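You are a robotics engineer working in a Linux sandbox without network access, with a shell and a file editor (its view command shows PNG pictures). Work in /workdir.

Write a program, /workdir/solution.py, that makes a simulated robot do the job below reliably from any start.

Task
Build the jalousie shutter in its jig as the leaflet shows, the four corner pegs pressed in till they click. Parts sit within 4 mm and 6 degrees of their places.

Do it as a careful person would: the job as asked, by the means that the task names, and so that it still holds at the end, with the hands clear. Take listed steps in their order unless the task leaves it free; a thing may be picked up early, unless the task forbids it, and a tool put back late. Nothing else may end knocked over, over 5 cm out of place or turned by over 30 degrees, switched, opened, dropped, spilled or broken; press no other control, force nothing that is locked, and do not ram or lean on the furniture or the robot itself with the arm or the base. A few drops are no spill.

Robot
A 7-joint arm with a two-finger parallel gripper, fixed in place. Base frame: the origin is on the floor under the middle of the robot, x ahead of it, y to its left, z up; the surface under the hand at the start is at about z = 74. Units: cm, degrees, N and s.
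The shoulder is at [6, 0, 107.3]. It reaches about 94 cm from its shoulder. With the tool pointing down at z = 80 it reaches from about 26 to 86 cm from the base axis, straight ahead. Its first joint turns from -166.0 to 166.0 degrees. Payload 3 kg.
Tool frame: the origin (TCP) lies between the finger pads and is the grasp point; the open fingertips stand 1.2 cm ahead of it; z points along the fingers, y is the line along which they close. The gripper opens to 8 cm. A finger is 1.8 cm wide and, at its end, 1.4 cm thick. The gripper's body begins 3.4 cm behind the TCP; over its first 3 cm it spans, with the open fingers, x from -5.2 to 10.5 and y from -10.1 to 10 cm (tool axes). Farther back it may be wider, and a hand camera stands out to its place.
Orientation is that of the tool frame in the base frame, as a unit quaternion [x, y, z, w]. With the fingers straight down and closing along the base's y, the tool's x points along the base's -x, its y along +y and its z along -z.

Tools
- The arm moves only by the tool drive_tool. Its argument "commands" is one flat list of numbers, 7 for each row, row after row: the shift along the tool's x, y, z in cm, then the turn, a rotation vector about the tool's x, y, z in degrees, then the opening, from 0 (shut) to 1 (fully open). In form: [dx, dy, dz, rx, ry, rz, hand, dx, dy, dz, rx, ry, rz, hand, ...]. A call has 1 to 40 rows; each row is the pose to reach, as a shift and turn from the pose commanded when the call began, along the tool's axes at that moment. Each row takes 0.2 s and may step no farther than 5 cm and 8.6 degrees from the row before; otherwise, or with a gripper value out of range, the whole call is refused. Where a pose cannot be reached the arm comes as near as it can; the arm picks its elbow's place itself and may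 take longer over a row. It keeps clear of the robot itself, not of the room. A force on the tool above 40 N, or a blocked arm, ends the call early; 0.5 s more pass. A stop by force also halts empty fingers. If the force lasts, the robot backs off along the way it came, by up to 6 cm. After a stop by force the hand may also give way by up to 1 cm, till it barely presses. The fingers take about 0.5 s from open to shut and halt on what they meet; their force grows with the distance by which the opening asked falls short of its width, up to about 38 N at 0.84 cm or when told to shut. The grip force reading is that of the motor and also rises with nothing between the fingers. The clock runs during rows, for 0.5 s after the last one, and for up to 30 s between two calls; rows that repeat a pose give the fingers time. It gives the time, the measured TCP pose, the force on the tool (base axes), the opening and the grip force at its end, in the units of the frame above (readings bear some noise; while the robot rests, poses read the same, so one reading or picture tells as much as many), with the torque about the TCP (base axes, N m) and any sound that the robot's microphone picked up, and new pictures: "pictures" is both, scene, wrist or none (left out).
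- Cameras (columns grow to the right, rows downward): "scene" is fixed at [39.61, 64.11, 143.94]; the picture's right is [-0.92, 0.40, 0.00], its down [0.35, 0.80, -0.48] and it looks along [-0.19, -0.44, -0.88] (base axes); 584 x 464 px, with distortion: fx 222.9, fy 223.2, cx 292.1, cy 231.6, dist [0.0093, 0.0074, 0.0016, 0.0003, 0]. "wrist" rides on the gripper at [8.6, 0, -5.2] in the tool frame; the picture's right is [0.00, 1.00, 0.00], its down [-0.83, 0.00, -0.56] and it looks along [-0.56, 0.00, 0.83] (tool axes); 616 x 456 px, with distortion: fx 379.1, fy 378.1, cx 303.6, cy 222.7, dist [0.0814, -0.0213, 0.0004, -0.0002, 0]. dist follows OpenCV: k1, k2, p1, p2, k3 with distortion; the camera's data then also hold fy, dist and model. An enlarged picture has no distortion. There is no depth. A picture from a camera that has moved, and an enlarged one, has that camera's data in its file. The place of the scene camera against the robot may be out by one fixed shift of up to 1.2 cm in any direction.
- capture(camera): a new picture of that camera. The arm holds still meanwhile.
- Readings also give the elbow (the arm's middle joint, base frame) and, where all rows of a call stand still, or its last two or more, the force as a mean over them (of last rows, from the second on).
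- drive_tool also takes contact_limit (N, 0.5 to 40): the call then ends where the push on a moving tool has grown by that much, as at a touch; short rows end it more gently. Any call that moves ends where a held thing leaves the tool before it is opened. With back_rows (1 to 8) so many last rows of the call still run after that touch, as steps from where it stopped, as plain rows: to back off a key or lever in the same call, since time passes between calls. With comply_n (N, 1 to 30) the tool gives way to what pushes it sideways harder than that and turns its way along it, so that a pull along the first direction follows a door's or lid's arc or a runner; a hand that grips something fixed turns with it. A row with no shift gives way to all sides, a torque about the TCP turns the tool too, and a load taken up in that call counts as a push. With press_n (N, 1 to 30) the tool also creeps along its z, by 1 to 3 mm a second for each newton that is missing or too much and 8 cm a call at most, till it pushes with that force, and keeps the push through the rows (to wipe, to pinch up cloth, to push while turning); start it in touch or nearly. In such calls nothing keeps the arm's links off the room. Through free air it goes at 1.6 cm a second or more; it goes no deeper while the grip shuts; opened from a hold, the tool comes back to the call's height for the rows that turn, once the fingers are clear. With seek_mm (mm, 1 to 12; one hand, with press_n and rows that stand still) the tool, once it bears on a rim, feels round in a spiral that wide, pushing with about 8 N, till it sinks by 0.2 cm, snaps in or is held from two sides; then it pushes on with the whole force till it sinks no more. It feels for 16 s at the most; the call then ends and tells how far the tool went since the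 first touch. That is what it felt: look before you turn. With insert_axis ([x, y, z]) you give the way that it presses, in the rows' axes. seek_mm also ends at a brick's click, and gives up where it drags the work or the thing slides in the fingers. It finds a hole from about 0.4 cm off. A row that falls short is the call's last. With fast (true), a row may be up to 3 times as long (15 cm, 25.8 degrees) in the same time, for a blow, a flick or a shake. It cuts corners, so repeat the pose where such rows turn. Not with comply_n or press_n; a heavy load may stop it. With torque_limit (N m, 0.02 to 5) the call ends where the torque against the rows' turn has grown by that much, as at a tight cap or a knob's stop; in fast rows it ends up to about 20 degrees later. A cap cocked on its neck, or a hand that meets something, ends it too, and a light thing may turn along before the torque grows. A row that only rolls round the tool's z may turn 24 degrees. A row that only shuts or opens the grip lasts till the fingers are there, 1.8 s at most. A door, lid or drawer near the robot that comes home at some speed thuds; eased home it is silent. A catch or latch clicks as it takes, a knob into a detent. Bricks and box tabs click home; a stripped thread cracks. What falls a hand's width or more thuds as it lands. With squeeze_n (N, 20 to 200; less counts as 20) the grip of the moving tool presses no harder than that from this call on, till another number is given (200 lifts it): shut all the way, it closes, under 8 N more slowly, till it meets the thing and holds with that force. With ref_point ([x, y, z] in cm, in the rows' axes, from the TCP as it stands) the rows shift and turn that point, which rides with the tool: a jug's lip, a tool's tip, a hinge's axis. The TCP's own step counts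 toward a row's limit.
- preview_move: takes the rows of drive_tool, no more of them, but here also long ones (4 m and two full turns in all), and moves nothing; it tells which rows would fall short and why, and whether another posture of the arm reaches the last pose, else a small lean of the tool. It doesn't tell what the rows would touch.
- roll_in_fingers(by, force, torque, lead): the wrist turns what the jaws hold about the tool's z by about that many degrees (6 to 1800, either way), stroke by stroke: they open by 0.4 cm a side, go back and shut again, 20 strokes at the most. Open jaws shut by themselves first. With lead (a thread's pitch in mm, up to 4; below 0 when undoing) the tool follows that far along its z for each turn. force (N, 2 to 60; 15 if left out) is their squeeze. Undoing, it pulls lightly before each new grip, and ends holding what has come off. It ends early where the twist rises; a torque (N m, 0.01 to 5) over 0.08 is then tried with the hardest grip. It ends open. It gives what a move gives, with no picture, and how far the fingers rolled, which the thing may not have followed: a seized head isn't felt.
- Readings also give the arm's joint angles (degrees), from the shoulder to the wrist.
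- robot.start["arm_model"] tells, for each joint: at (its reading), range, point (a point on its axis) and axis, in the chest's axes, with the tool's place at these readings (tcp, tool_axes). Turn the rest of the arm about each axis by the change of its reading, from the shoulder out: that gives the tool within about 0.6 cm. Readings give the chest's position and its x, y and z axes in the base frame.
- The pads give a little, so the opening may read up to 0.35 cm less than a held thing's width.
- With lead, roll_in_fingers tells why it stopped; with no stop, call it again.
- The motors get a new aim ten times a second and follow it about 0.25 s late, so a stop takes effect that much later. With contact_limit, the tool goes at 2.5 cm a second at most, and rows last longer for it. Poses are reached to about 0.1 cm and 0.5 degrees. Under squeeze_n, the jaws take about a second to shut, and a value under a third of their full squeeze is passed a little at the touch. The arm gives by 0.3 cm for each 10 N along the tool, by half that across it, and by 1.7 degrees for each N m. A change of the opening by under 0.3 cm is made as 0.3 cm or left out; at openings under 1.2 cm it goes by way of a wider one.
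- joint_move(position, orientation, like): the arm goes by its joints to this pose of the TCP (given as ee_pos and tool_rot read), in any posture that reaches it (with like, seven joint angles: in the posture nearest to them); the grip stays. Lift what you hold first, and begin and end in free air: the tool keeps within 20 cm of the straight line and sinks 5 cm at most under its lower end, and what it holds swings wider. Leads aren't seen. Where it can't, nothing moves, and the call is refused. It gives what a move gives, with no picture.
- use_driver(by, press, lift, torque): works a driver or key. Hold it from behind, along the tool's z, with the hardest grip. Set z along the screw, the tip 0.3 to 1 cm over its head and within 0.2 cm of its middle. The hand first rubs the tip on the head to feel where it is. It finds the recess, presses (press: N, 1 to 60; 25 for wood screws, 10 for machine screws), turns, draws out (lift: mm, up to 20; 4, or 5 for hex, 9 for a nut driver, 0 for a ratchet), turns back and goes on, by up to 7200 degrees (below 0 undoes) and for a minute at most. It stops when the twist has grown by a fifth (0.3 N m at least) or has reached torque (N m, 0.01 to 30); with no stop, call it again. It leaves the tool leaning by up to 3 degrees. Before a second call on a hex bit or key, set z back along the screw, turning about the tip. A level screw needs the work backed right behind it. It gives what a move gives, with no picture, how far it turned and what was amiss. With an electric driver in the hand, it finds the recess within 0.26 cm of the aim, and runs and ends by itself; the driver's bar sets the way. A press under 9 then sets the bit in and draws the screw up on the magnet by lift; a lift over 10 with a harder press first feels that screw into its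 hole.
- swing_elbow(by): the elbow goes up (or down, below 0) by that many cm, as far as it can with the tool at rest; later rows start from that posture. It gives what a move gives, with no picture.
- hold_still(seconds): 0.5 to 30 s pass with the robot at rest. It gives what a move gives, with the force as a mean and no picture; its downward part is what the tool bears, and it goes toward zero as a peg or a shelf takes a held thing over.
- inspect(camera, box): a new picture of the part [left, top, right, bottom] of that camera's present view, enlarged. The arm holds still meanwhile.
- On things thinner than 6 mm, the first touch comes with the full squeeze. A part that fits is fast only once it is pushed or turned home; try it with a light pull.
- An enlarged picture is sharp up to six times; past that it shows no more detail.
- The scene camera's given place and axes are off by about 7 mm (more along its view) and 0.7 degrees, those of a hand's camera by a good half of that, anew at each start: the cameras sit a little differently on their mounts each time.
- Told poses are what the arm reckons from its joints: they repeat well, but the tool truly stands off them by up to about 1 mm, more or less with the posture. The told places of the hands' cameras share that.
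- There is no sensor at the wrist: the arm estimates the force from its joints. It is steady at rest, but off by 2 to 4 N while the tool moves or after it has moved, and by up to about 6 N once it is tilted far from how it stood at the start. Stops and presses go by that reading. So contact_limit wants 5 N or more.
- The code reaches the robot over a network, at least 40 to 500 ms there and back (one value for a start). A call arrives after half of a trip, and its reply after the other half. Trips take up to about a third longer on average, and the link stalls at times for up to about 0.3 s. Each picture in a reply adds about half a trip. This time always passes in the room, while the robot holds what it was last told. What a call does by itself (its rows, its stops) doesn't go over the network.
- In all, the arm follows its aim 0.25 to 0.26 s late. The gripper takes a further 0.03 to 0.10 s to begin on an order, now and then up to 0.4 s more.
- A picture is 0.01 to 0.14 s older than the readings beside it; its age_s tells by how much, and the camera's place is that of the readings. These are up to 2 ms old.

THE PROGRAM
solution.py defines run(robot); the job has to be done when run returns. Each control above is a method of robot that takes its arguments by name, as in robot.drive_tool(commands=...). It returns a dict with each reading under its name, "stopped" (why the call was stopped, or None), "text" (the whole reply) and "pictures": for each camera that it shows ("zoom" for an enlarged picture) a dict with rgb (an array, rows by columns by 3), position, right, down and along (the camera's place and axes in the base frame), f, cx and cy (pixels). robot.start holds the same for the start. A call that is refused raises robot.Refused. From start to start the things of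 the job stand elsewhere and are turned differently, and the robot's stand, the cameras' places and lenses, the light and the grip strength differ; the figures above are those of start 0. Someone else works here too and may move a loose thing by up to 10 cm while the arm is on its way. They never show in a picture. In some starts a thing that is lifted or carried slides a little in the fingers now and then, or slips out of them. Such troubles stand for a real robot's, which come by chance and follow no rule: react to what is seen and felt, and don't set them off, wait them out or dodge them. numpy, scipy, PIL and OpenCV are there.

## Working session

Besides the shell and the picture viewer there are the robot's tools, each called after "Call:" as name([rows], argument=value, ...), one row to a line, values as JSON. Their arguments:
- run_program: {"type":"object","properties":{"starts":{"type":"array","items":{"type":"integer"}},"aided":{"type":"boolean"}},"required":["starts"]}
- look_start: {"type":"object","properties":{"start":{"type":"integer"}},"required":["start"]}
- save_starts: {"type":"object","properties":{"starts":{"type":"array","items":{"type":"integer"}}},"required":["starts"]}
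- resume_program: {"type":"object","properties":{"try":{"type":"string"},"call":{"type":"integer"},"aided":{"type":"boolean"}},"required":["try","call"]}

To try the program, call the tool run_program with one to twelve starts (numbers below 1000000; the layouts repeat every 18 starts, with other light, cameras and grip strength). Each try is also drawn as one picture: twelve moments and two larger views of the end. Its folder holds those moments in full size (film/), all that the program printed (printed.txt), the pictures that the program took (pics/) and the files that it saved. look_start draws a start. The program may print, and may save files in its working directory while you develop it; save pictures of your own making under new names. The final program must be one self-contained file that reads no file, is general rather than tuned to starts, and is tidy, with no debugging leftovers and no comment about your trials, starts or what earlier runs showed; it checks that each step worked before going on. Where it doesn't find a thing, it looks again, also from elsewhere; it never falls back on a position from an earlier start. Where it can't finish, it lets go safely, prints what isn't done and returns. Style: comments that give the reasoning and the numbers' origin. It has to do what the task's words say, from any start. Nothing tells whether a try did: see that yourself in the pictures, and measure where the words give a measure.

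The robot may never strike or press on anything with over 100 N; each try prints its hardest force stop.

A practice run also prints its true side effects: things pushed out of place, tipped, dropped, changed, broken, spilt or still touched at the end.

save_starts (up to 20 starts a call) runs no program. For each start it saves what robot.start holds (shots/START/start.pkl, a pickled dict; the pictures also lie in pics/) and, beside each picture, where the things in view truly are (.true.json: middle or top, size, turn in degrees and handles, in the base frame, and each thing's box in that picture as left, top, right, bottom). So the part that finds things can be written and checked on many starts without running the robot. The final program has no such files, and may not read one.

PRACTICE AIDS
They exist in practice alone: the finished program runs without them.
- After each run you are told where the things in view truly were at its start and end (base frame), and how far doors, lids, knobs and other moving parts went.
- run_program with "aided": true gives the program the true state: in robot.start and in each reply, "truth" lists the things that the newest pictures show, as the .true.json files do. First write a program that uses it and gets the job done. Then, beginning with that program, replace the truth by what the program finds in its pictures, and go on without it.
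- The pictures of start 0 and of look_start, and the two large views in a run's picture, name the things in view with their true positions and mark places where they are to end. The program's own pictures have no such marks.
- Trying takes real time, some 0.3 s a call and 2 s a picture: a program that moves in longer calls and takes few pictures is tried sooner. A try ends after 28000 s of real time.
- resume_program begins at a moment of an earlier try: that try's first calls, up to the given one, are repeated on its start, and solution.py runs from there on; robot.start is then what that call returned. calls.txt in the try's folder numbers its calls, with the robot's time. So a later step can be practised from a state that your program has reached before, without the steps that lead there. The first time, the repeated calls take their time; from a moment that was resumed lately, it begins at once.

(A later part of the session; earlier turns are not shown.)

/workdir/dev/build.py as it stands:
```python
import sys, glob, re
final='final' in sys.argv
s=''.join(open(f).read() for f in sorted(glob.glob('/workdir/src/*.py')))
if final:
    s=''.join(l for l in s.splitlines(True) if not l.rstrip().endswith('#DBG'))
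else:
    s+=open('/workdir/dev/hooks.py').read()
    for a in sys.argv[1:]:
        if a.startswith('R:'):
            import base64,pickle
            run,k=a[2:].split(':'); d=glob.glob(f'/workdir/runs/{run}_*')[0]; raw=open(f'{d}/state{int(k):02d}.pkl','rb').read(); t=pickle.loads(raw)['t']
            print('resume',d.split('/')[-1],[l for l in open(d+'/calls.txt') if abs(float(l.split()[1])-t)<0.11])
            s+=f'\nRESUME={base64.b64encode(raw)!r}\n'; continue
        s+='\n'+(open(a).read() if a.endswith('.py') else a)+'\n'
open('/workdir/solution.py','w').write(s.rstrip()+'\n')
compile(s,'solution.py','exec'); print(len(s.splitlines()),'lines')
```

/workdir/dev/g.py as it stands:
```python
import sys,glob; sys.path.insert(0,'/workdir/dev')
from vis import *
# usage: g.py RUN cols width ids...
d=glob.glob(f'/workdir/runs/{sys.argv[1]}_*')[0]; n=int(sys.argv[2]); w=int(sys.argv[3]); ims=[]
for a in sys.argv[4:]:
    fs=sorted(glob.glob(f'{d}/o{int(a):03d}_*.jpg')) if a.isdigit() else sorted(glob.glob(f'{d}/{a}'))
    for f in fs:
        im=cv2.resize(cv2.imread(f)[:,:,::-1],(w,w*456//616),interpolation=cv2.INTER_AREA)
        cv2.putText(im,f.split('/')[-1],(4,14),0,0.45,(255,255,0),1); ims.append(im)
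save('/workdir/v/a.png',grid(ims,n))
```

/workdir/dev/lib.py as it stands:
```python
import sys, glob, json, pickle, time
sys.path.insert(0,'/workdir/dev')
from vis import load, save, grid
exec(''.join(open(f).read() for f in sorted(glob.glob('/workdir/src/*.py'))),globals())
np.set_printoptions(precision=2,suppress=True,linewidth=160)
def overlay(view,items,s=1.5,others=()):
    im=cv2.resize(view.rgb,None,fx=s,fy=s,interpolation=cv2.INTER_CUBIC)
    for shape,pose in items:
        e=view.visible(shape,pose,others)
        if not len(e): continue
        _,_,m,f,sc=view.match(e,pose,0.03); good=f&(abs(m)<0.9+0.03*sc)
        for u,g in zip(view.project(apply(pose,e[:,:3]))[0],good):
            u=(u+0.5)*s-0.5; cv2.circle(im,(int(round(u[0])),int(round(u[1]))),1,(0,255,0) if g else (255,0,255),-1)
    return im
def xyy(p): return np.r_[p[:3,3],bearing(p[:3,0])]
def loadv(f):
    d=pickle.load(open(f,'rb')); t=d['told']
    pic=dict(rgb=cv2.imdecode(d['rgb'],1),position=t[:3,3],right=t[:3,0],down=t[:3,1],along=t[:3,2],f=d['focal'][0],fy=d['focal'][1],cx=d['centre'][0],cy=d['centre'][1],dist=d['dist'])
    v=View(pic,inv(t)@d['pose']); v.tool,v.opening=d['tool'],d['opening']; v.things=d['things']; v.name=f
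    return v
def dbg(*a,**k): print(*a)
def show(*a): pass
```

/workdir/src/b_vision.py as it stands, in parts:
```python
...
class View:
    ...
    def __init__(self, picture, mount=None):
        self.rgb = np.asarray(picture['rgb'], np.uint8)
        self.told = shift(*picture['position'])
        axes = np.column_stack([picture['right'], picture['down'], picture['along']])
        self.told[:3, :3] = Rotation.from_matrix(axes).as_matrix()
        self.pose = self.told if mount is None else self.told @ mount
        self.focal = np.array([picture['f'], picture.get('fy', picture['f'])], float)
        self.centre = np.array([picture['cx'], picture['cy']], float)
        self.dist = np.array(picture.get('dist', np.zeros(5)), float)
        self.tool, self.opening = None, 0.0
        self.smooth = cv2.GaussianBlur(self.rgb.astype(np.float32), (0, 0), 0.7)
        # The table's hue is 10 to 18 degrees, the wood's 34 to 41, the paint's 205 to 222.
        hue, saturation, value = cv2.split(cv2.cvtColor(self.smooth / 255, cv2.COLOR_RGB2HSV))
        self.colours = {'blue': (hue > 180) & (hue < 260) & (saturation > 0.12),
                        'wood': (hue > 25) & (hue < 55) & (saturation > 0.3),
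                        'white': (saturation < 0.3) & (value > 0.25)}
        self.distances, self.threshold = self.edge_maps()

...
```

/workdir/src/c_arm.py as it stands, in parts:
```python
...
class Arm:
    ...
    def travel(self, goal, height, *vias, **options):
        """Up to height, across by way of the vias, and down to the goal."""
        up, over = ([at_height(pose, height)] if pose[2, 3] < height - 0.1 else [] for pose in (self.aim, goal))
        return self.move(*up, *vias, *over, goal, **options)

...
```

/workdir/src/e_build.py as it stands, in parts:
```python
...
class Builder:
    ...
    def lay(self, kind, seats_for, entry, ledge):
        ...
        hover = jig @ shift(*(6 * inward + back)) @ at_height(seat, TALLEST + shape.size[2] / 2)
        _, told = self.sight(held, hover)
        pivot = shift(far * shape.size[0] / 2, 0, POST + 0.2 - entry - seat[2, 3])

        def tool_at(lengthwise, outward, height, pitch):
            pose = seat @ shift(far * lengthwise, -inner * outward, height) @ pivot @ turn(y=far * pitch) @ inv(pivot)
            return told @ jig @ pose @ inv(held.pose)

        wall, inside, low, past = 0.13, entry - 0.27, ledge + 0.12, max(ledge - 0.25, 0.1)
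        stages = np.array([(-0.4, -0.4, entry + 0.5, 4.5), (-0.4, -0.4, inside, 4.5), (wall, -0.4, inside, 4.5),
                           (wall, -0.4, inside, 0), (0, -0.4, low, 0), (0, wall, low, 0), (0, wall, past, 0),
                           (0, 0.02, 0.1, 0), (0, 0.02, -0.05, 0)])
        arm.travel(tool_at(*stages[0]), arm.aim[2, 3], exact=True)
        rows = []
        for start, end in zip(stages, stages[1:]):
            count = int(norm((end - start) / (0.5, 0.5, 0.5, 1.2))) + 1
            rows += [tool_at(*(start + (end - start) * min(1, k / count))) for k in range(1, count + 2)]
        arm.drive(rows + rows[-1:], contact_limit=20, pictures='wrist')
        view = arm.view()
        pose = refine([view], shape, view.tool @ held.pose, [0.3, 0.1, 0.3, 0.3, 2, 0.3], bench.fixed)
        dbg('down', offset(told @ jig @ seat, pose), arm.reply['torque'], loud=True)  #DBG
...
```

```bash
cd /workdir; grep -n "step 1" -A200 runs/012_start0/log.txt | cut -c1-260 | tail -75; ls runs/012_start0/*.jpg | tail -12
```

```text
56:=== step 1 rail 71.8
57-plan rail [   0.      2.5     0.      0.3  -100.88   -1.07]
58-  t=77.9 [60.69 24.03 81.96] miss [ 0.02 -0.04  0.01  0.05 -0.15 -0.11] F [0.3, 1.5, -0.6] op 4.38 0.1 j [  26   30   -2  117    2   33 -102] {'pictures': 'wrist'}  
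59-track rail [ 0.07  0.08  0.02  0.   -0.07  0.08] 0.98
60-  [ o009_close ]
61-  t=80.0 [60.63 24.1  81.38] miss [0.05 0.03 0.03 0.21 0.08 0.17] F [-0.6, 0.4, -0.1] op 4.38 0.0 j [  26   31   -2  116    2   33 -102] {}  
62-  t=83.4 [60.66 24.09 76.96] miss [ 0.02  0.05 -0.01  0.21  0.08  0.17] F [-0.9, 1.1, 1.2] op 4.38 0.0 j [  25   37   -1  115    2   28 -102] {'contact_limit': 6.0}  
63-  t=84.8 [60.65 24.08 76.96] miss [ 0.01  0.02 -0.01  0.15  0.06  0.12] F [0.0, 0.7, 0.2] op 3.39 38.0 j [  25   37   -1  115    2   28 -102] {}  
64-  t=87.3 [60.6  24.01 84.1 ] miss [-0.01 -0.04 -0.05 -0.2   0.3   0.17] F [-0.1, 1.0, -0.6] op 3.39 37.8 j [  26   28   -2  117    3   35 -103] {}  
65-  t=91.9 [44.1  45.25 84.18] miss [ 0.04 -0.01  0.04  0.07  0.04 -0.26] F [-0.2, 0.3, -0.5] op 3.39 38.1 j [ 63  28 -13 118  10  35  -2] {'pictures': 'wrist'}  
66-in hand [ 0.03  0.03  0.04 -0.06  0.01  0.05] 1.0
67-register [-0.02  0.03  0.02 -0.03  0.03  0.06]
68-  [ o010_hover ]
69-  t=94.5 [49.69 42.89 83.61] miss [ 0.01  0.01  0.02 -0.04  0.04  0.15] F [0.2, 1.1, -1.3] op 3.39 38.3 j [ 57  32 -13 110  10  43  -7] {}  
70-  t=101.4 [50.14 42.72 77.97] miss [0.06 0.02 0.1  0.07 0.06 0.  ] F [-0.2, 1.0, 0.1] op 3.39 37.7 j [ 56  38 -12 111  14  32 -10] {'contact_limit': 20, 'pictures': 'wrist'}  
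71-down [ 0.03 -0.05  0.02  0.01 -0.24  0.  ] [-0.1, -0.1, -0.04]
72-  [ o011_down ]
73-  t=103.0 [50.14 42.72 77.97] miss [0.04 0.02 0.07 0.05 0.04 0.  ] F [0.5, 1.2, 1.0] op 4.38 0.0 j [ 56  38 -12 111  14  32 -10] {}  
74-  t=104.6 [50.1  42.73 80.9 ] miss [ 0.01 -0.02 -0.02  0.04  0.03  0.11] F [1.5, -0.2, -0.6] op 4.38 0.1 j [ 56  35 -12 112  13  34 -10] {}  
75-  t=107.2 [52.64 45.34 95.18] miss [-0.07 -0.01  0.   -0.04  0.36  0.04] F [-0.7, 0.1, -0.9] op 7.98 0.0 j [ 53  42 -13  72   7  91  -5] {'pictures': 'wrist'}  
76-check rail [ 0.04 -0.03 -0.07  0.    0.06 -0.08] 0.95
77-  [ o012_check ]
78-=== step 2 stile 107.2
79-plan stile [ 180.      0.      0.      0.3  -143.25  -75.63]
80-  t=113.8 [25.41 65.06 84.77] miss [ 0.1   0.01  0.03  0.07 -0.13 -0.02] F [0.5, 0.4, 0.1] op 3.78 0.0 j [  58   41   18   94  -14   49 -122] {}  
81-  t=116.9 [22.68 67.15 81.97] miss [-0.01 -0.    0.02  0.2   0.05 -0.15] F [-0.2, 1.2, 0.5] op 3.78 0.1 j [  60   46   19   92  -19   46 -132] {'pictures': 'wrist'}  
82-track stile [ 0.    0.06  0.01 -0.   -0.02 -0.15] 1.0
83-  [ o013_close ]
84-  t=119.0 [22.57 67.18 81.36] miss [ 0.05  0.03  0.01 -0.24  0.27  0.11] F [-0.8, 1.3, -0.5] op 3.78 0.0 j [  60   46   19   92  -19   45 -133] {}  
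85-  t=122.4 [22.6  67.18 76.99] miss [ 0.03  0.01 -0.   -0.24  0.27  0.11] F [0.5, 1.4, -0.2] op 3.78 0.1 j [  61   51   18   90  -20   42 -132] {'contact_limit': 6.0}  
86-  t=123.8 [22.61 67.17 76.99] miss [ 0.02 -0.01 -0.   -0.3  -0.1   0.08] F [-0.1, 2.3, 0.1] op 2.76 38.4 j [  61   51   18   90  -20   41 -132] {}  
87-  t=126.2 [22.63 67.14 84.13] miss [ 0.03 -0.04 -0.02 -0.24  0.27  0.11] F [-1.2, 0.9, -1.9] op 2.76 37.8 j [  59   44   21   92  -19   48 -133] {}  
88-  t=131.6 [47.64 45.02 84.21] miss [ 0.01 -0.03  0.06 -0.3  -0.07  0.04] F [-0.9, 0.0, -1.5] op 2.76 38.0 j [ 46  30   1 114  -1  36 -87] {'pictures': 'wrist'}  
89-in hand [-0.1  -0.02  0.08  0.01  0.51 -0.  ] 1.0
90-register [-0.03  0.05 -0.04 -0.02 -0.05 -0.03]
91-  [ o014_hover ]
92-  t=134.8 [35.42 49.24 82.01] miss [ 0.04 -0.04  0.08 -0.12  0.15  0.1 ] F [0.8, -0.1, -2.2] op 2.76 38.0 j [ 60  28   0 121  -8  33 -68] {}  
93-  t=140.8 [34.92 49.17 77.9 ] miss [ 0.07 -0.02  0.16 -0.09  0.22  0.15] F [0.1, 0.4, 0.7] op 2.76 38.3 j [ 56  33   3 121  -5  26 -72] {'contact_limit': 20, 'pictures': 'wrist'}  
94-down [-0.04 -0.02  0.05 -0.01 -0.44  0.12] [0.34, 0.24, 0.09]
95-  [ o015_down ]
96-  t=142.5 [34.97 49.16 77.8 ] miss [ 0.01  0.01  0.01 -0.06  0.16  0.1 ] F [1.0, 2.1, -0.9] op 3.78 0.0 j [ 56  33   3 121  -5  26 -72] {}  
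97-  t=144.1 [34.92 49.13 80.78] miss [ 0.02 -0.05 -0.01  0.11  0.17  0.07] F [-0.1, 0.6, -1.0] op 3.78 0.1 j [ 55  29   4 122  -5  29 -72] {}  
98-  t=147.1 [ 35.13  48.96 104.75] miss [ 0.07 -0.02 -0.02  0.12 -0.11  0.1 ] F [-0.1, 1.4, -0.7] op 8.01 0.0 j [ 66  10   0 109 -25  72 -59] {'pictures': 'wrist'}  
99-check stile [-0.03 -0.01 -0.05  0.01 -0.03  0.23] 0.99
100-  [ o016_check ]
101-=== step 3 stile 147.1
102-plan stile [ 180.      0.      0.      0.3  -142.39  -78.94]
103-  t=152.8 [17.3  73.96 81.91] miss [-0.03  0.01 -0.04  0.26 -0.02 -0.18] F [1.2, 0.9, 0.0] op 3.78 0.0 j [  68   56   20   72  -20   55 -133] {'pictures': 'wrist'}  
104-track stile [-0.   -0.01  0.01  0.   -0.01 -0.03] 1.0
105-  [ o017_close ]
106-  t=154.9 [17.26 73.86 81.35] miss [ 0.07 -0.03 -0.   -0.15  0.07  0.  ] F [0.7, 0.4, -0.5] op 3.78 0.1 j [  67   57   20   73  -20   54 -133] {}  
107-  t=158.3 [17.3  73.92 76.99] miss [-0.   -0.01 -0.02 -0.15  0.07  0.  ] F [0.5, 1.3, 0.1] op 3.78 0.0 j [  69   61   18   70  -20   51 -133] {'contact_limit': 6.0}  
108-  t=159.7 [17.31 73.93 77.  ] miss [-0.02 -0.01 -0.   -0.1   0.05  0.  ] F [0.2, 2.3, 0.0] op 2.76 37.5 j [  69   61   18   70  -20   51 -133] {}  
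109-  t=162.2 [17.3  73.88 84.17] miss [ 0.02 -0.04  0.02 -0.15  0.07  0.  ] F [-0.5, 0.5, -2.1] op 2.76 37.8 j [  68   54   20   73  -19   56 -133] {}  
110-  t=168.8 [51.33 48.83 84.22] miss [ 0.08  0.07  0.06 -0.15 -0.01  0.15] F [0.1, -0.3, -0.5] op 2.8 38.3 j [ 46  37   1 100  -1  42 -88] {'pictures': 'wrist'}  
111-in hand [ 0.1  -0.03  0.02  0.01 -0.05  0.04] 1.0
112-register [-0.05  0.01 -0.03 -0.06 -0.03  0.05]
113-  [ o018_hover ]
114-  t=172.1 [46.87 61.   82.03] miss [-0.    0.    0.01 -0.09  0.14 -0.01] F [2.0, 1.6, -2.5] op 2.8 38.1 j [ 58  52  -1  78  -4  52 -75] {}  
115-  t=177.8 [47.11 61.41 78.95] miss [-0.15  0.04  1.1  -0.15  0.62 -0.12] F [1.6, -1.2, 0.3] op 2.8 38.2 j [ 54  55   2  76  -2  49 -78] {'contact_limit': 20, 'pictures': 'wrist'} stopped in row 24: the force on the tool changed by as much as was asked; the
116-down [ 0.19  0.1   0.94  0.06  2.55 -0.17] [-0.06, 0.03, 0.0]
117-  [ o019_down ]
118-  t=179.4 [46.96 61.5  78.91] miss [ 0.17 -0.04 -0.04  0.35 -0.64 -0.  ] F [0.1, 1.1, 0.3] op 3.78 0.1 j [ 55  55   2  76  -2  49 -78] {}  
119-  t=181.0 [46.95 61.5  81.86] miss [ 0.13 -0.04 -0.08  0.25 -0.45 -0.  ] F [0.8, 2.0, -0.4] op 3.78 0.1 j [ 55  52   2  77  -2  51 -78] {}  
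120-  t=184.1 [ 47.15  61.27 104.82] miss [ 0.19 -0.01  0.08 -0.13 -0.54  0.2 ] F [0.3, 0.4, 0.5] op 8.01 0.0 j [ 66  44  -6  57 -20  86 -71] {'pictures': 'wrist'}  
121-check stile [-0.04  0.08  0.26 -0.03  0.08 -0.07] 0.58
122-  [ o020_check ]
runs/012_start0/o009_close.jpg
runs/012_start0/o010_hover.jpg
runs/012_start0/o011_down.jpg
runs/012_start0/o012_check.jpg
runs/012_start0/o013_close.jpg
runs/012_start0/o014_hover.jpg
runs/012_start0/o015_down.jpg
runs/012_start0/o016_check.jpg
runs/012_start0/o017_close.jpg
runs/012_start0/o018_hover.jpg
runs/012_start0/o019_down.jpg
runs/012_start0/o020_check.jpg
```

```bash
cd /workdir; python3 dev/g.py 012 3 616 14 15 16 18 19 20
```

```text
(no output)
```

View /workdir/v/a.png

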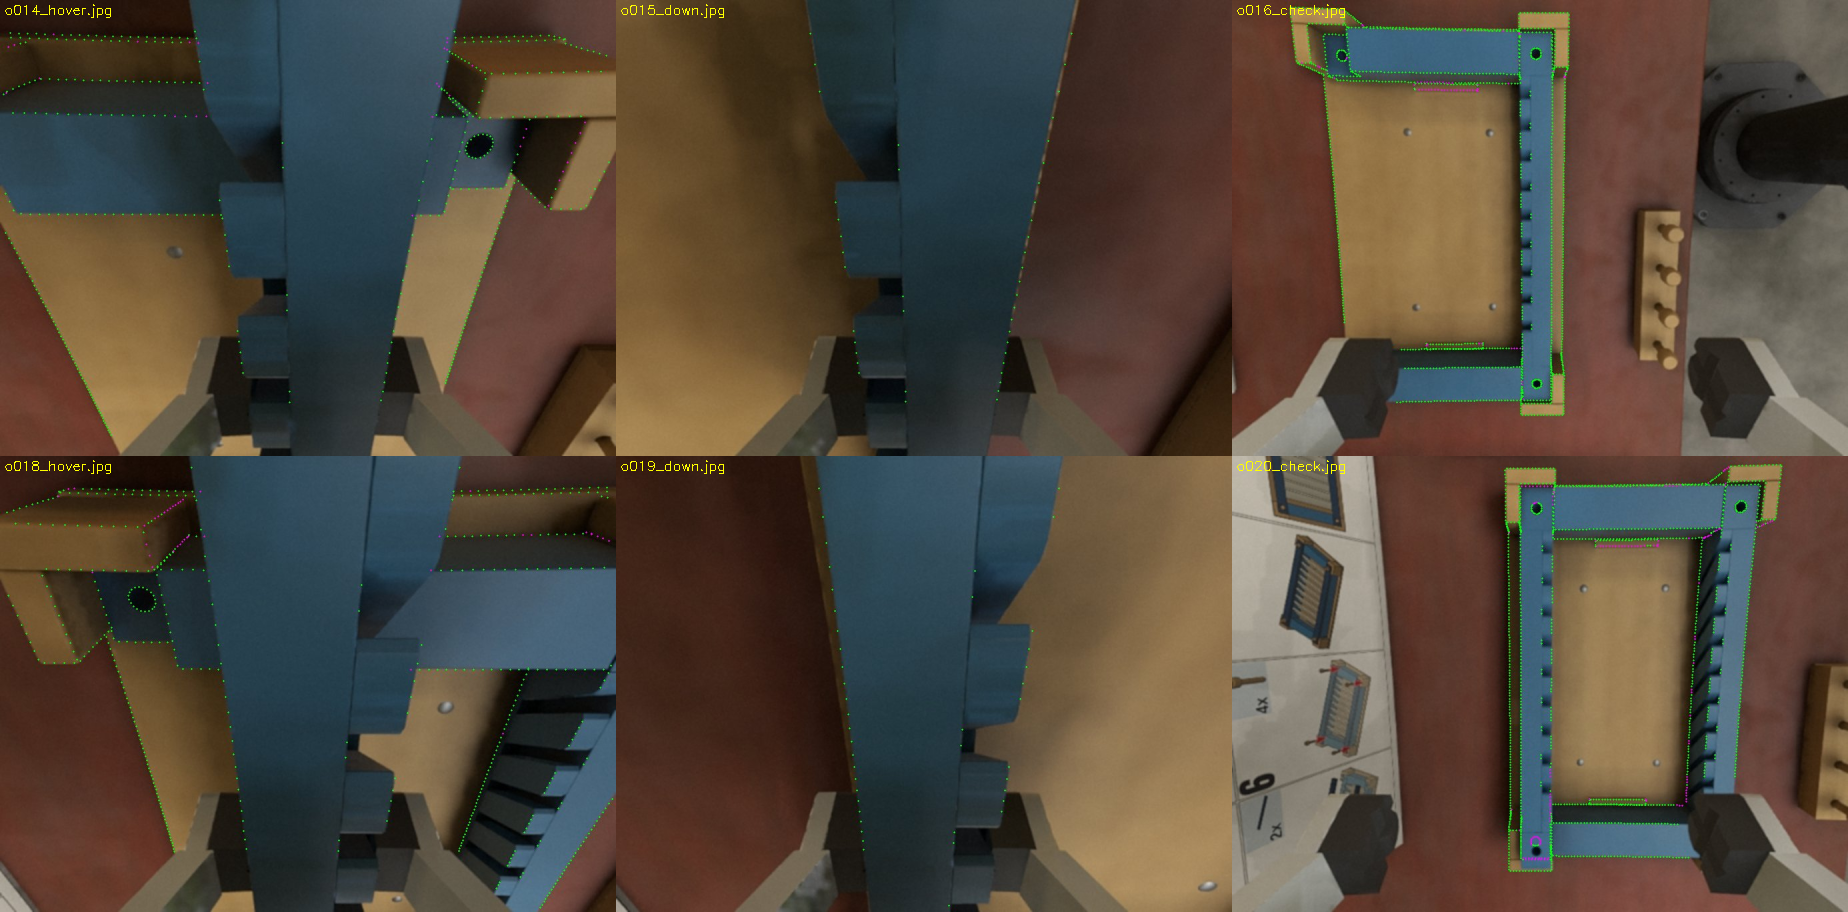

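```bash
cd /workdir; python3 - <<'EOF'
p='src/e_build.py'; s=open(p).read()
a=s.index("        wall, inside, low, past ="); b=s.index("        arm.travel(tool_at(*stages[0])")
s=s[:a]+'''        wall, inside, pressed = 0.2, max(entry - 0.6, ledge), ledge - 0.15
        stages = np.array([(-0.4, -0.4, entry + 0.5, 5), (-0.4, -0.4, inside, 5), (wall, -0.4, inside, 5),
                           (wall, -0.4, inside, 0), (0, -0.4, pressed, 0), (0, wall, pressed, 0),
                           (0, wall, max(ledge - 0.5, 0), 0), (0, 0.02, 0.1, 0), (0, 0.02, -0.05, 0)])
'''+s[b:]
open(p,'w').write(s)
EOF
python3 dev/build.py STOP=7 R:012:3
```

```text
resume 012_start0 ['41 147.1 s drive_tool\n']
1206 lines
```

Call:
resume_program(try="012_start0", call=41)

```text
start 0: the program crashed; ended at 228 s after 21 calls; force stops 0; side effects: none; picture: runs/013_start0/film.png
truly, at the start (base frame, cm): short blue rail middle [48.1, 24.7, 75.9], turned 48.0 degrees; slotted blue stile middle [22.6, 67.0, 75.9], turned 39.0 degrees; dark blue cover strip middle [11.3, 76.0, 74.5], turned 46.0 degrees; short blue rail middle [59.2, 26.0, 75.9], turned 34.0 degrees; slotted blue stile middle [17.3, 73.8, 75.9], turned 44.0 degrees; dark blue cover strip middle [7.2, 83.8, 74.5], turned 47.0 degrees; white slat middle [65.4, 46.8, 76.7], turned -41.0 degrees; white slat middle [67.3, 45.2, 76.7], turned -41.0 degrees; white slat middle [69.1, 43.7, 76.7], turned -41.0 degrees; white slat middle [70.9, 42.1, 76.7], turned -41.0 degrees; white slat middle [72.7, 40.5, 76.7], turned -41.0 degrees; white slat middle [74.5, 39.0, 76.7], turned -41.0 degrees; white slat middle [76.3, 37.4, 76.7], turned -41.0 degrees; white slat middle [78.1, 35.8, 76.7], turned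 -41.0 degrees; white slat middle [80.0, 34.2, 76.7], turned -41.0 degrees; corner peg middle [17.5, 49.0, 77.3], turned -45.0 degrees
truly, at the end (base frame, cm): short blue rail middle [30.1, 66.0, 76.8], turned -45.0 degrees; slotted blue stile middle [34.9, 49.1, 76.8], turned -45.0 degrees; dark blue cover strip middle [11.3, 76.0, 74.5], turned 46.0 degrees; short blue rail middle [51.9, 44.4, 76.8], turned -45.0 degrees; slotted blue stile middle [47.1, 61.3, 76.8], turned -45.0 degrees; dark blue cover strip middle [7.2, 83.8, 74.5], turned 47.0 degrees; white slat middle [65.4, 46.8, 76.7], turned -41.0 degrees; white slat middle [67.3, 45.2, 76.7], turned -41.0 degrees; white slat middle [69.1, 43.7, 76.7], turned -41.0 degrees; white slat middle [70.9, 42.1, 76.7], turned -41.0 degrees; white slat middle [72.7, 40.5, 76.7], turned -41.0 degrees; white slat middle [74.5, 39.0, 76.7], turned -41.0 degrees; white slat middle [76.3, 37.4, 76.7], turned -41.0 degrees; white slat middle [78.1, 35.8, 76.7], turned -41.0 degrees; white slat middle [80.0, 34.2, 76.7], turned -41.0 degrees; corner peg middle [17.5, 49.0, 77.3], turned -45.0 degrees
down [ 0.18  0.06  0.06 -0.02  0.33 -0.19] [0.02, 0.01, 0.04]
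check stile [-0.07  0.04 -0.04 -0.02 -0.17 -0.02] 1.0
mishap the rack is no longer where it was
mishap the rack is no longer where it was
mishap the rack is no longer where it was
mishap the rack is no longer where it was
mishap the rack is no longer where it was
Traceback (most recent call last):
  File "solution.py", line 1144, in run
    run_dev(builder)  #DBG
    ~~~~~~~^^^^^^^^^
  File "solution.py", line 1197, in run_dev
    f(*a); break
    ~^^^^
  File "solution.py", line 1063, in slide_slat
    held, seat = self.fetch(SLAT, lambda shape: [self.slot(k) @ shift(z=3) @ turn(z=yaw) for yaw in (90, -90)])
                 ~~~~~~~~~~^^^^^^^^^^^^^^^^^^^^^^^^^^^^^^^^^^^^^^^^^^^^^^^^^^^^^^^^^^^^^^^^^^^^^^^^^^^^^^^^^^^^
  File "solution.py", line 969, in fetch
    raise Mishap(f'no {kind.name} could be taken')
<run_path>.Mishap: no slat could be taken
```

```bash
cd /workdir; grep -n "step 4" -A14 runs/013_start0/log.txt | cut -c1-220; python3 dev/g.py 013 2 900 5 6
```

```text
23:=== step 4 slat 184.1
24-plan slat [  0.     3.     4.     0.2  -25.21  21.12]
25-  t=189.9 [78.13 32.16 81.95] miss [ 0.03  0.01 -0.   -0.12 -0.15  0.21] F [0.4, 1.3, 0.2] op 1.01 0.0 j [ 30  63 -12  59  14  56 -32] {'pictures': 'wrist'}  
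26-track rack [-0.09  0.02 -0.   -0.03 -0.01  0.11] 0.28
27-  [ o005_close ]
28-mishap the rack is no longer where it was
29-  t=193.7 [ 65.26  33.07 108.42] miss [-0.05  0.03 -0.01 -0.06  0.43  0.38] F [0.6, -0.8, 0.2] op 8.01 0.0 j [ 42  32 -18  72   6  87 -20] {'pictures': 'wrist'}  
30-track rack [-0.01 -0.05 -0.01 -0.01 -0.05  0.04] 0.98
31-  [ o006_survey ]
32-plan slat [  0.     3.     4.     0.2  -25.29  21.12]
33-  t=198.5 [78.15 32.11 81.95] miss [ 0.01  0.01 -0.   -0.06 -0.05 -0.2 ] F [0.3, 0.3, -0.1] op 0.98 0.1 j [ 31  63 -12  59  15  56 -32] {'pictures': 'wrist'}  
34-track rack [-0.08  0.09  0.02 -0.05 -0.03  0.03] 0.27
35-  [ o007_close ]
36-mishap the rack is no longer where it was
37-  t=202.4 [ 65.32  33.12 108.44] miss [ 0.03 -0.01  0.02  0.01  0.06 -0.19] F [0.7, 0.9, 0.2] op 7.98 0.1 j [ 42  32 -18  71   6  88 -19] {'pictures': 'wrist'}  
```

View /workdir/v/a.png

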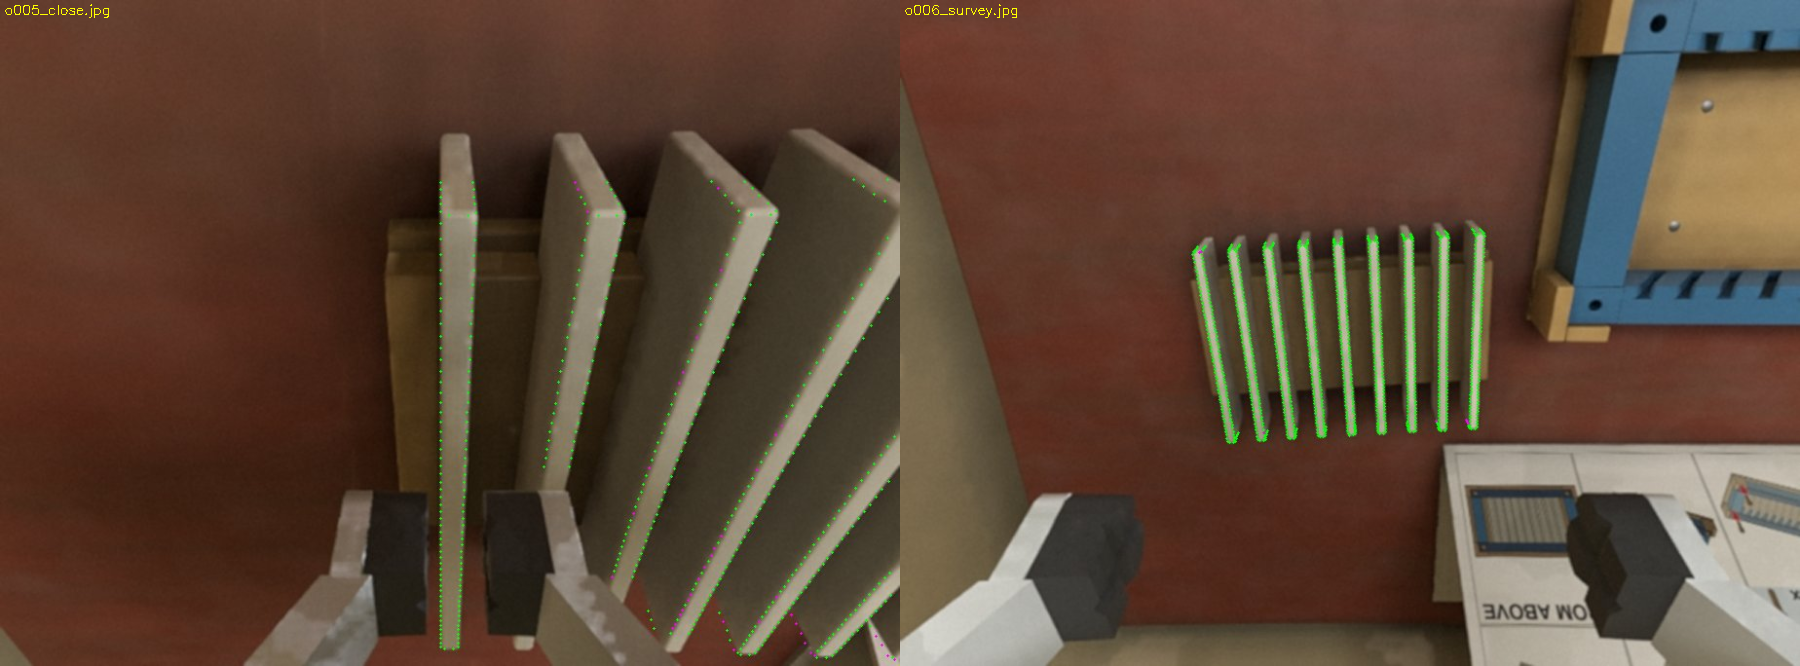

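```bash
cd /workdir; cat > dev/c1.py <<'EOF'
exec(open('/workdir/dev/lib.py').read())
v=loadv(glob.glob('runs/013*/o005*.pkl')[0])
hsv=cv2.cvtColor(v.smooth/255,cv2.COLOR_RGB2HSV)
k=616/900
for n,(x,y) in dict(top=(457,300),end=(457,170),side2=(560,250),side3=(680,280),side4=(800,280),top3=(700,380),rack=(410,330),rackdark=(500,400),rack2=(500,270),table=(200,300),tabledark=(640,150),table2=(600,50)).items():
    print(n,hsv[int(y*k),int(x*k)],v.smooth[int(y*k),int(x*k)])
EOF
python3 dev/c1.py
```

```text
top [42.18  0.21  0.53] [134.51 126.17 106.43]
end [32.46  0.29  0.51] [131.18 113.91  93.56]
side2 [36.45  0.42  0.3 ] [75.38 62.96 43.74]
side3 [37.06  0.38  0.25] [63.87 54.59 39.6 ]
side4 [40.03  0.35  0.26] [65.31 57.64 42.27]
top3 [41.49  0.19  0.64] [162.25 152.59 130.93]
rack [34.68  0.68  0.28] [71.78 51.32 23.29]
rackdark [35.26  0.64  0.18] [46.02 33.9  16.61]
rack2 [33.23  0.6   0.24] [60.9  44.48 24.09]
table [15.25  0.65  0.33] [84.53 43.57 29.61]
tabledark [18.28  0.5   0.19] [48.67 31.84 24.46]
table2 [16.65  0.5   0.38] [95.73 61.22 47.96]
```

```bash
cd /workdir; python3 - <<'EOF'
p='src/b_vision.py'; s=open(p).read()
s=s.replace("""'white': (saturation < 0.3) & (value > 0.25)}""","""'white': (saturation < np.where((hue > 25) & (hue < 70), 0.47, 0.3)) & (value > 0.1)}""")
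open(p,'w').write(s)
EOF
python3 dev/build.py STOP=8 R:013:4
```

```text
resume 013_start0 ['52 184.1 s drive_tool\n']
1206 lines
```

Call:
resume_program(try="013_start0", call=52)

```text
start 0: the program ran to its end; ended at 275 s after 32 calls; force stops 0; side effects: none; picture: runs/014_start0/film.png
truly, at the start (base frame, cm): short blue rail middle [48.1, 24.7, 75.9], turned 48.0 degrees; slotted blue stile middle [22.6, 67.0, 75.9], turned 39.0 degrees; dark blue cover strip middle [11.3, 76.0, 74.5], turned 46.0 degrees; short blue rail middle [59.2, 26.0, 75.9], turned 34.0 degrees; slotted blue stile middle [17.3, 73.8, 75.9], turned 44.0 degrees; dark blue cover strip middle [7.2, 83.8, 74.5], turned 47.0 degrees; white slat middle [65.4, 46.8, 76.7], turned -41.0 degrees; white slat middle [67.3, 45.2, 76.7], turned -41.0 degrees; white slat middle [69.1, 43.7, 76.7], turned -41.0 degrees; white slat middle [70.9, 42.1, 76.7], turned -41.0 degrees; white slat middle [72.7, 40.5, 76.7], turned -41.0 degrees; white slat middle [74.5, 39.0, 76.7], turned -41.0 degrees; white slat middle [76.3, 37.4, 76.7], turned -41.0 degrees; white slat middle [78.1, 35.8, 76.7], turned -41.0 degrees; white slat middle [80.0, 34.2, 76.7], turned -41.0 degrees; corner peg middle [17.5, 49.0, 77.3], turned -45.0 degrees
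truly, at the end (base frame, cm): short blue rail middle [30.1, 66.0, 76.8], turned -45.0 degrees; slotted blue stile middle [34.9, 49.1, 76.8], turned -45.0 degrees; dark blue cover strip middle [11.3, 76.0, 74.5], turned 46.0 degrees; short blue rail middle [51.9, 44.4, 76.8], turned -45.0 degrees; slotted blue stile middle [47.1, 61.3, 76.8], turned -45.0 degrees; dark blue cover strip middle [7.2, 83.8, 74.5], turned 47.0 degrees; white slat middle [62.0, 47.6, 76.7], turned -40.0 degrees; white slat middle [63.8, 46.1, 76.7], turned -40.0 degrees; white slat middle [65.7, 44.5, 76.7], turned -40.0 degrees; white slat middle [67.5, 43.0, 76.7], turned -40.0 degrees; white slat middle [69.3, 41.4, 76.7], turned -40.0 degrees; white slat middle [71.1, 39.9, 76.7], turned -40.0 degrees; white slat middle [68.7, 39.8, 78.9], turned -54.0 degrees; white slat middle [35.2, 60.9, 76.9], turned -45.0 degrees; white slat middle [33.2, 62.7, 76.9], turned -45.0 degrees; corner peg middle [17.5, 49.0, 77.3], turned -45.0 degrees
slat 0 0.8 40
short [-0.   -0.03  0.04  0.05  0.15 -0.16] [-0.6, 1.4, -0.1]
slat check [-0.    0.11  0.08 -0.34  0.12 -0.01] 0.89
slat 1 0.8 40
short [-0.01 -0.04  0.03 -0.15  0.14  0.15] [-1.3, 2.3, 3.4]
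slat check [-0.    0.   -0.   -0.39  0.09  0.03] 0.88
slat 2 0.8 40
DROPPED slat [ 25.39   6.19   9.93 -87.13]
```

```bash
cd /workdir; cut -c1-250 runs/014_start0/log.txt; python3 dev/g.py 014 4 480 'o*.jpg'
```

```text
=== step 4 slat 184.1
plan slat [  0.     3.     4.     0.2  -25.21  21.12]
  t=189.7 [78.17 32.18 81.96] miss [0.07 0.03 0.   0.35 0.19 0.09] F [-0.4, 0.2, 0.1] op 1.01 0.0 j [ 31  63 -12  59  15  56 -32] {'pictures': 'wrist'}  
track rack [-0.1   0.03  0.   -0.06  0.01  0.13] 0.97
track slat [-0.06 -0.01  0.04 -0.    0.   -0.03] 0.95
  [ o001_close ]
  t=191.8 [78.03 32.06 81.38] miss [ 0.04  0.03  0.03 -0.27  0.03  0.01] F [0.7, 0.5, -0.5] op 1.01 0.0 j [ 31  63 -12  60  15  55 -32] {}  
  t=194.2 [78.02 32.1  78.68] miss [ 0.06 -0.01  0.   -0.06  0.13 -0.  ] F [0.1, 0.5, -0.2] op 1.01 0.1 j [ 30  66 -12  58  15  54 -32] {'contact_limit': 6.0}  
  t=195.6 [78.01 32.11 78.69] miss [ 0.04 -0.02  0.01 -0.04  0.09 -0.  ] F [0.0, 0.5, -0.2] op 0.53 37.8 j [ 30  66 -12  58  15  54 -32] {}  
  t=197.8 [77.99 32.04 84.94] miss [-0.01  0.01 -0.02 -0.27  0.03  0.01] F [0.1, 1.1, -0.9] op 0.53 38.2 j [ 31  59 -12  61  14  57 -32] {}  
slat 0 0.8 40
  t=204.4 [35.46 56.46 84.21] miss [-0.1   0.04  0.05  0.02 -0.18  0.2 ] F [-0.8, 1.1, 0.0] op 0.53 38.2 j [ 42  34  15 112  55  38 -36] {'pictures': 'wrist'}  
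in hand [ 0.28  0.07 -0.43 -0.02  0.17 -0.06] 0.99
register [ 0.03  0.05  0.02  0.12 -0.01  0.11]
  [ o002_hover ]
  t=206.4 [34.35 57.22 82.43] miss [-0.03 -0.    0.01 -0.18  0.37  0.04] F [-0.7, -0.9, 0.2] op 0.53 37.9 j [ 43  36  16 111  57  34 -37] {}  
  t=210.0 [32.47 59.14 79.38] miss [-0.   -0.03  0.04  0.05  0.15 -0.16] F [-0.6, 1.4, -0.1] op 0.53 38.4 j [ 45  41  18 108  58  31 -38] {'contact_limit': 8}  
short [-0.   -0.03  0.04  0.05  0.15 -0.16] [-0.6, 1.4, -0.1]
  [ o003_in ]
  t=211.8 [32.47 59.15 79.39] miss [ 0.01 -0.03  0.03  0.03  0.1  -0.11] F [-0.5, 1.3, -0.2] op 2.03 0.1 j [ 45  41  18 108  58  31 -38] {}  
  t=213.4 [33.71 57.59 81.67] miss [ 0.01  0.03  0.05 -0.12  0.13 -0.05] F [0.3, 1.4, 0.9] op 2.03 0.0 j [ 43  37  17 111  58  33 -37] {}  
  t=216.8 [33.38 63.05 93.42] miss [ 0.02 -0.01  0.04 -0.07  0.03 -0.08] F [-0.6, 0.9, -0.6] op 8.01 0.0 j [66 46 -2 67  8 86 17] {'pictures': 'wrist'}  
slat check [-0.    0.11  0.08 -0.34  0.12 -0.01] 0.89
  [ o004_slat ]
=== step 5 slat 216.8
plan slat [  0.     2.     4.     0.2  -23.46  18.57]
  t=222.9 [76.93 34.52 81.88] miss [ 0.12 -0.01 -0.08  0.19 -0.15  0.17] F [0.7, 0.4, 1.2] op 1.01 0.0 j [ 30  62  -8  59  11  56 -28] {'pictures': 'wrist'}  
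track rack [-0.   -0.    0.02 -0.01 -0.08 -0.01] 0.96
track slat [-0.03 -0.    0.03 -0.01  0.01 -0.02] 0.95
  [ o005_close ]
  t=225.0 [76.88 34.48 81.33] miss [ 0.1  -0.02 -0.03 -0.05  0.05  0.  ] F [-0.9, -0.8, 0.2] op 1.01 0.2 j [ 30  62  -8  60  11  54 -28] {}  
  t=227.4 [76.82 34.44 78.68] miss [ 0.04 -0.04 -0.   -0.05  0.05  0.  ] F [-0.8, 0.2, 0.5] op 1.01 0.0 j [ 30  65  -8  59  11  53 -28] {'contact_limit': 6.0}  
  t=228.8 [76.82 34.43 78.69] miss [ 0.02 -0.02  0.01 -0.03  0.03  0.  ] F [-0.8, 0.1, 0.5] op 0.53 38.6 j [ 30  65  -8  59  11  53 -28] {}  
  t=231.0 [76.81 34.42 84.94] miss [ 0.01 -0.04 -0.02 -0.05  0.05  0.  ] F [-0.7, -0.5, -1.0] op 0.53 37.6 j [ 30  58  -8  62  10  57 -28] {}  
slat 1 0.8 40
  t=237.2 [38.09 55.37 84.2 ] miss [-0.03 -0.   -0.01  0.27 -0.16  0.09] F [-0.4, 0.7, 0.4] op 0.53 38.5 j [ 35  36  20 110  50  38 -34] {'pictures': 'wrist'}  
in hand [ 0.09  0.04  0.04 -0.04 -0.94 -0.  ] 0.93
register [0.06 0.05 0.08 0.14 0.06 0.12]
  [ o006_hover ]
  t=239.3 [37.   56.36 82.14] miss [ 0.04  0.01  0.02 -0.29  0.33 -0.16] F [-0.5, 1.0, 1.6] op 0.53 38.5 j [ 36  38  20 109  49  36 -33] {}  
  t=242.9 [35.05 58.25 79.08] miss [-0.01 -0.04  0.03 -0.15  0.14  0.15] F [-1.3, 2.3, 3.4] op 0.53 38.4 j [ 38  43  22 107  50  32 -34] {'contact_limit': 8}  
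short [-0.01 -0.04  0.03 -0.15  0.14  0.15] [-1.3, 2.3, 3.4]
  [ o007_in ]
  t=244.8 [35.05 58.21 79.03] miss [-0.03  0.03  0.   -0.1   0.1   0.11] F [0.3, 1.3, 0.5] op 2.03 0.1 j [ 38  43  22 107  50  32 -34] {}  
  t=246.4 [36.28 56.74 81.31] miss [-0.03  0.02 -0.02 -0.02  0.01 -0.06] F [0.2, 0.8, -0.1] op 2.03 0.1 j [ 36  40  21 109  50  34 -34] {}  
  t=249.9 [36.27 62.12 93.34] miss [-0.03 -0.01  0.01  0.17  0.07  0.16] F [0.4, 0.8, 0.3] op 8.01 0.1 j [60 53  3 55  5 96 17] {'pictures': 'wrist'}  
slat check [-0.    0.   -0.   -0.39  0.09  0.03] 0.88
  [ o008_slat ]
=== step 6 slat 249.9
plan slat [  0.     2.     0.     0.2  -21.83  14.84]
  t=255.6 [75.07 36.01 81.99] miss [ 0.05  0.01  0.04 -0.17  0.45  0.09] F [0.0, -0.4, -0.3] op 0.98 0.1 j [ 30  62  -4  59   4  59 -23] {'pictures': 'wrist'}  
track rack [ 0.03 -0.   -0.    0.01 -0.08  0.07] 0.98
track slat [-0.03 -0.01  0.02  0.01  0.01 -0.07] 1.0
  [ o009_close ]
  t=257.7 [75.04 36.02 81.38] miss [ 0.04 -0.03  0.03  0.01 -0.03  0.09] F [1.7, 0.1, -0.8] op 0.98 0.1 j [ 30  62  -4  58   4  59 -23] {}  
  t=260.2 [75.07 35.99 78.59] miss [ 0.04  0.01 -0.01  0.01 -0.03  0.09] F [1.6, -0.2, 0.7] op 0.98 0.2 j [ 29  66  -3  57   4  58 -23] {'contact_limit': 6.0}  
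  t=261.7 [75.07 35.99 78.59] miss [ 0.03  0.01 -0.01  0.   -0.02 -0.09] F [1.5, -0.4, 0.9] op 0.53 38.4 j [ 29  66  -3  57   4  58 -23] {}  
  t=263.9 [75.04 35.97 84.92] miss [ 0.    0.    0.02  0.01 -0.03  0.09] F [0.9, -0.4, -0.6] op 0.49 38.3 j [ 29  59  -3  60   3  62 -23] {}  
slat 2 0.8 40
  t=266.0 [63.37 41.83 84.9 ] miss [  6.94  24.37   6.4  -26.78  -0.84   2.79] F [0.2, 1.4, 0.4] op 0.0 29.2 j [ 31  45   3  84  14  54 -23] {'pictures': 'wrist'} stopped in row 7: the held thing left the tool; the commanded pose is now the measured 
DROPPED slat [ 25.39   6.19   9.93 -87.13]
  t=272.3 [ 64.31  42.72 107.09] miss [ 0.03 -0.06  0.01 -0.15 -0.13  0.05] F [-1.1, 0.4, 1.9] op 7.98 0.0 j [   9   23   30   98   -9   40 -164] {}  
  t=274.5 [ 64.43  42.89 110.09] miss [-0.   -0.01  0.06  0.11  0.25 -0.12] F [-1.0, 0.2, -0.3] op 7.98 0.1 j [   6   22   34   98  -12   40 -182] {'pictures': 'wrist'}  
track rack [ 0.16  0.08 -0.01  0.    0.    0.39] 0.1
search rack [(0.81, [29.9, 10.3, -1.0, 94.7]), (0.74, [27.5, 10.1, -1.0, 94.7]), (0.7, [32.3, 10.5, -1.0, 94.7])]
search slat [(1.0, [25.1, 10.0, 0.9, 94.5]), (0.92, [27.6, 10.2, 0.9, 94.6]), (0.8, [22.7, 9.5, 0.9, 94.7]), (0.54, [18.1, 3.5, 0.9, 94.3])]
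  [ o010_survey ]
```

View /workdir/v/a.png

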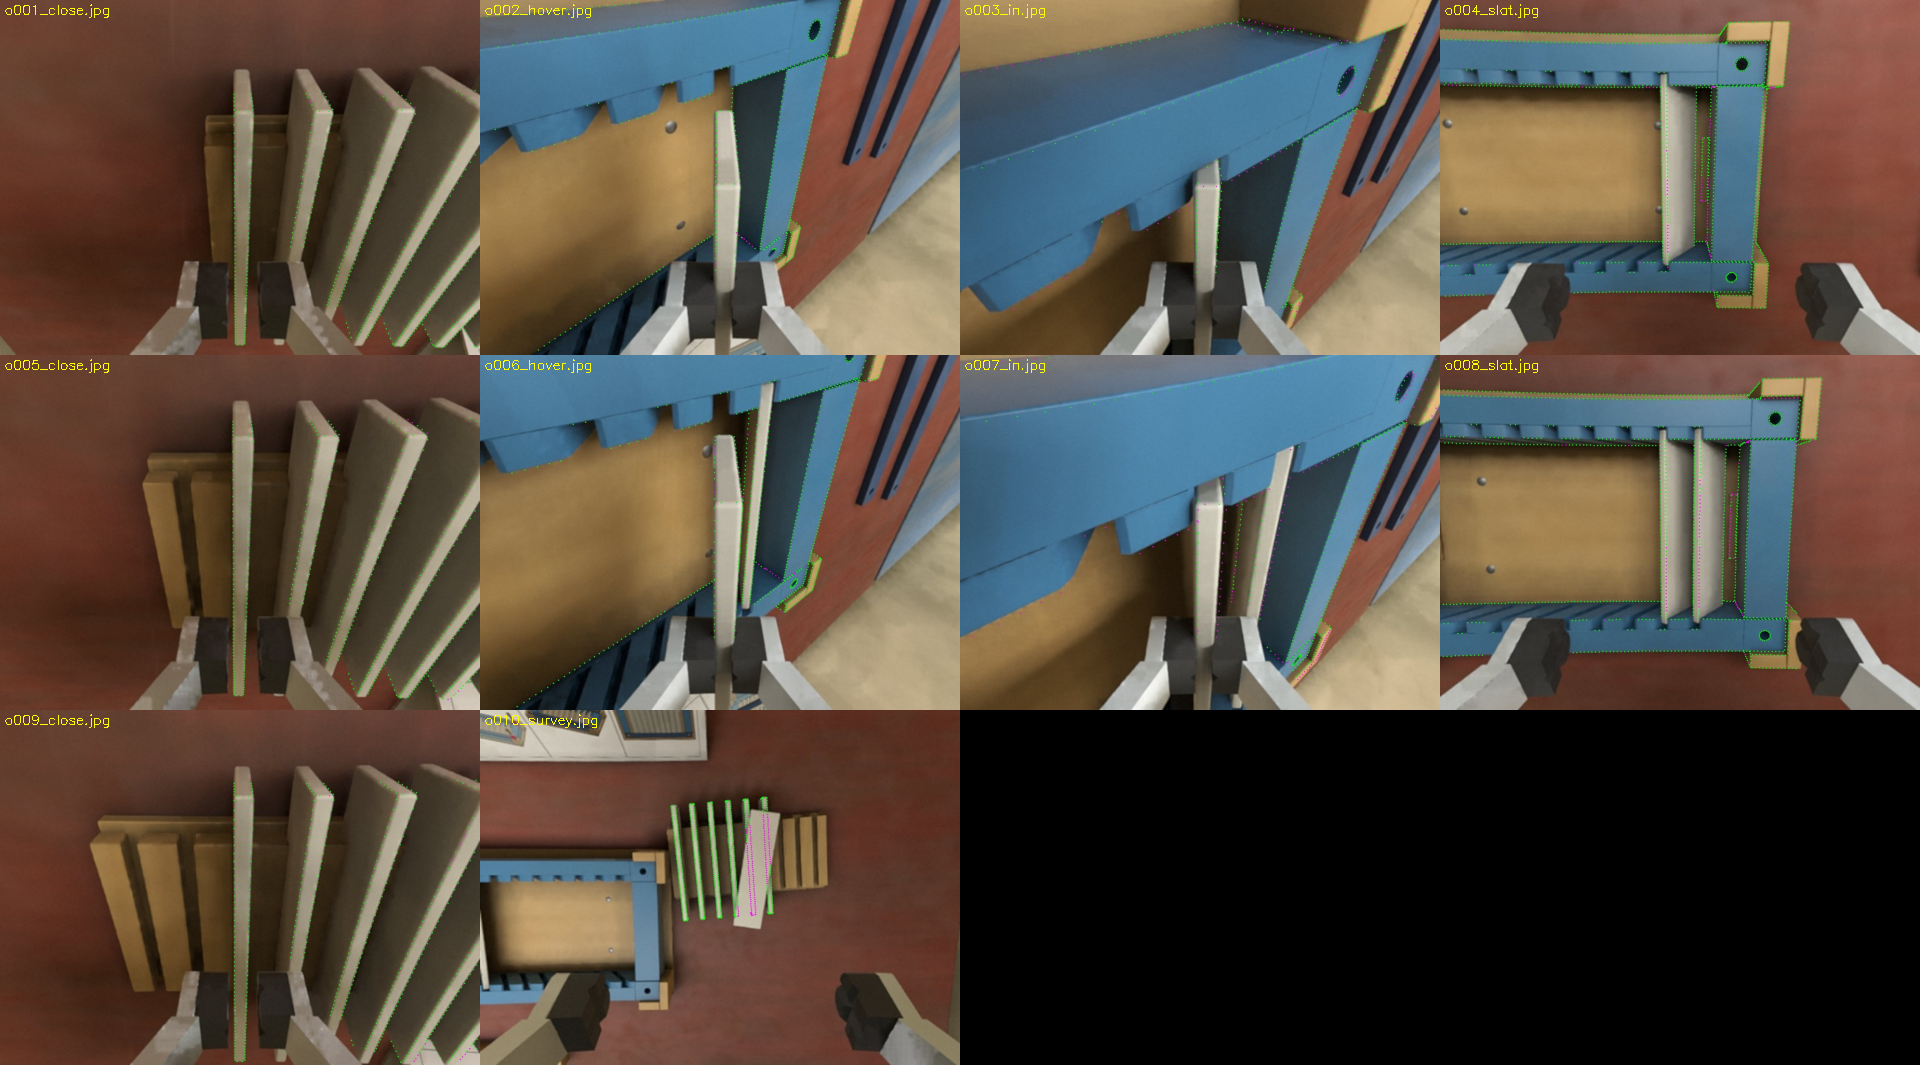

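```bash
cd /workdir; ls runs/014_start0/film runs/014_start0/pics; cat runs/014_start0/calls.txt | tail -12; grep -n "left the tool" -r runs/014_start0/log.txt | cut -c1-600
```

```text
runs/014_start0/film:
00_144s.png
01_153s.png
02_162s.png
03_172s.png
04_181s.png
05_192s.png
06_217s.png
07_229s.png
08_243s.png
09_258s.png
10_272s.png
11_275s.png

runs/014_start0/pics:
077_wrist.json
077_wrist.png
078_wrist.json
078_wrist.png
084_wrist.json
084_wrist.png
088_wrist.json
088_wrist.png
091_wrist.json
091_wrist.png
093_wrist.json
093_wrist.png
099_wrist.json
099_wrist.png
103_wrist.json
103_wrist.png
106_wrist.json
106_wrist.png
107_wrist.json
107_wrist.png
113_wrist.json
113_wrist.png
116_wrist.json
116_wrist.png
73 243.2 s capture
74 244.8 s drive_tool
75 246.4 s drive_tool
76 249.9 s drive_tool
77 255.6 s drive_tool
78 257.7 s drive_tool
79 260.2 s drive_tool
80 261.7 s drive_tool
81 263.9 s drive_tool
82 266.0 s drive_tool
83 272.3 s drive_tool
84 274.5 s drive_tool
60:  t=266.0 [63.37 41.83 84.9 ] miss [  6.94  24.37   6.4  -26.78  -0.84   2.79] F [0.2, 1.4, 0.4] op 0.0 29.2 j [ 31  45   3  84  14  54 -23] {'pictures': 'wrist'} stopped in row 7: the held thing left the tool; the commanded pose is now the measured one ['stopped in row 7: the held thing left the tool; the commanded pose is now the measured one']
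```

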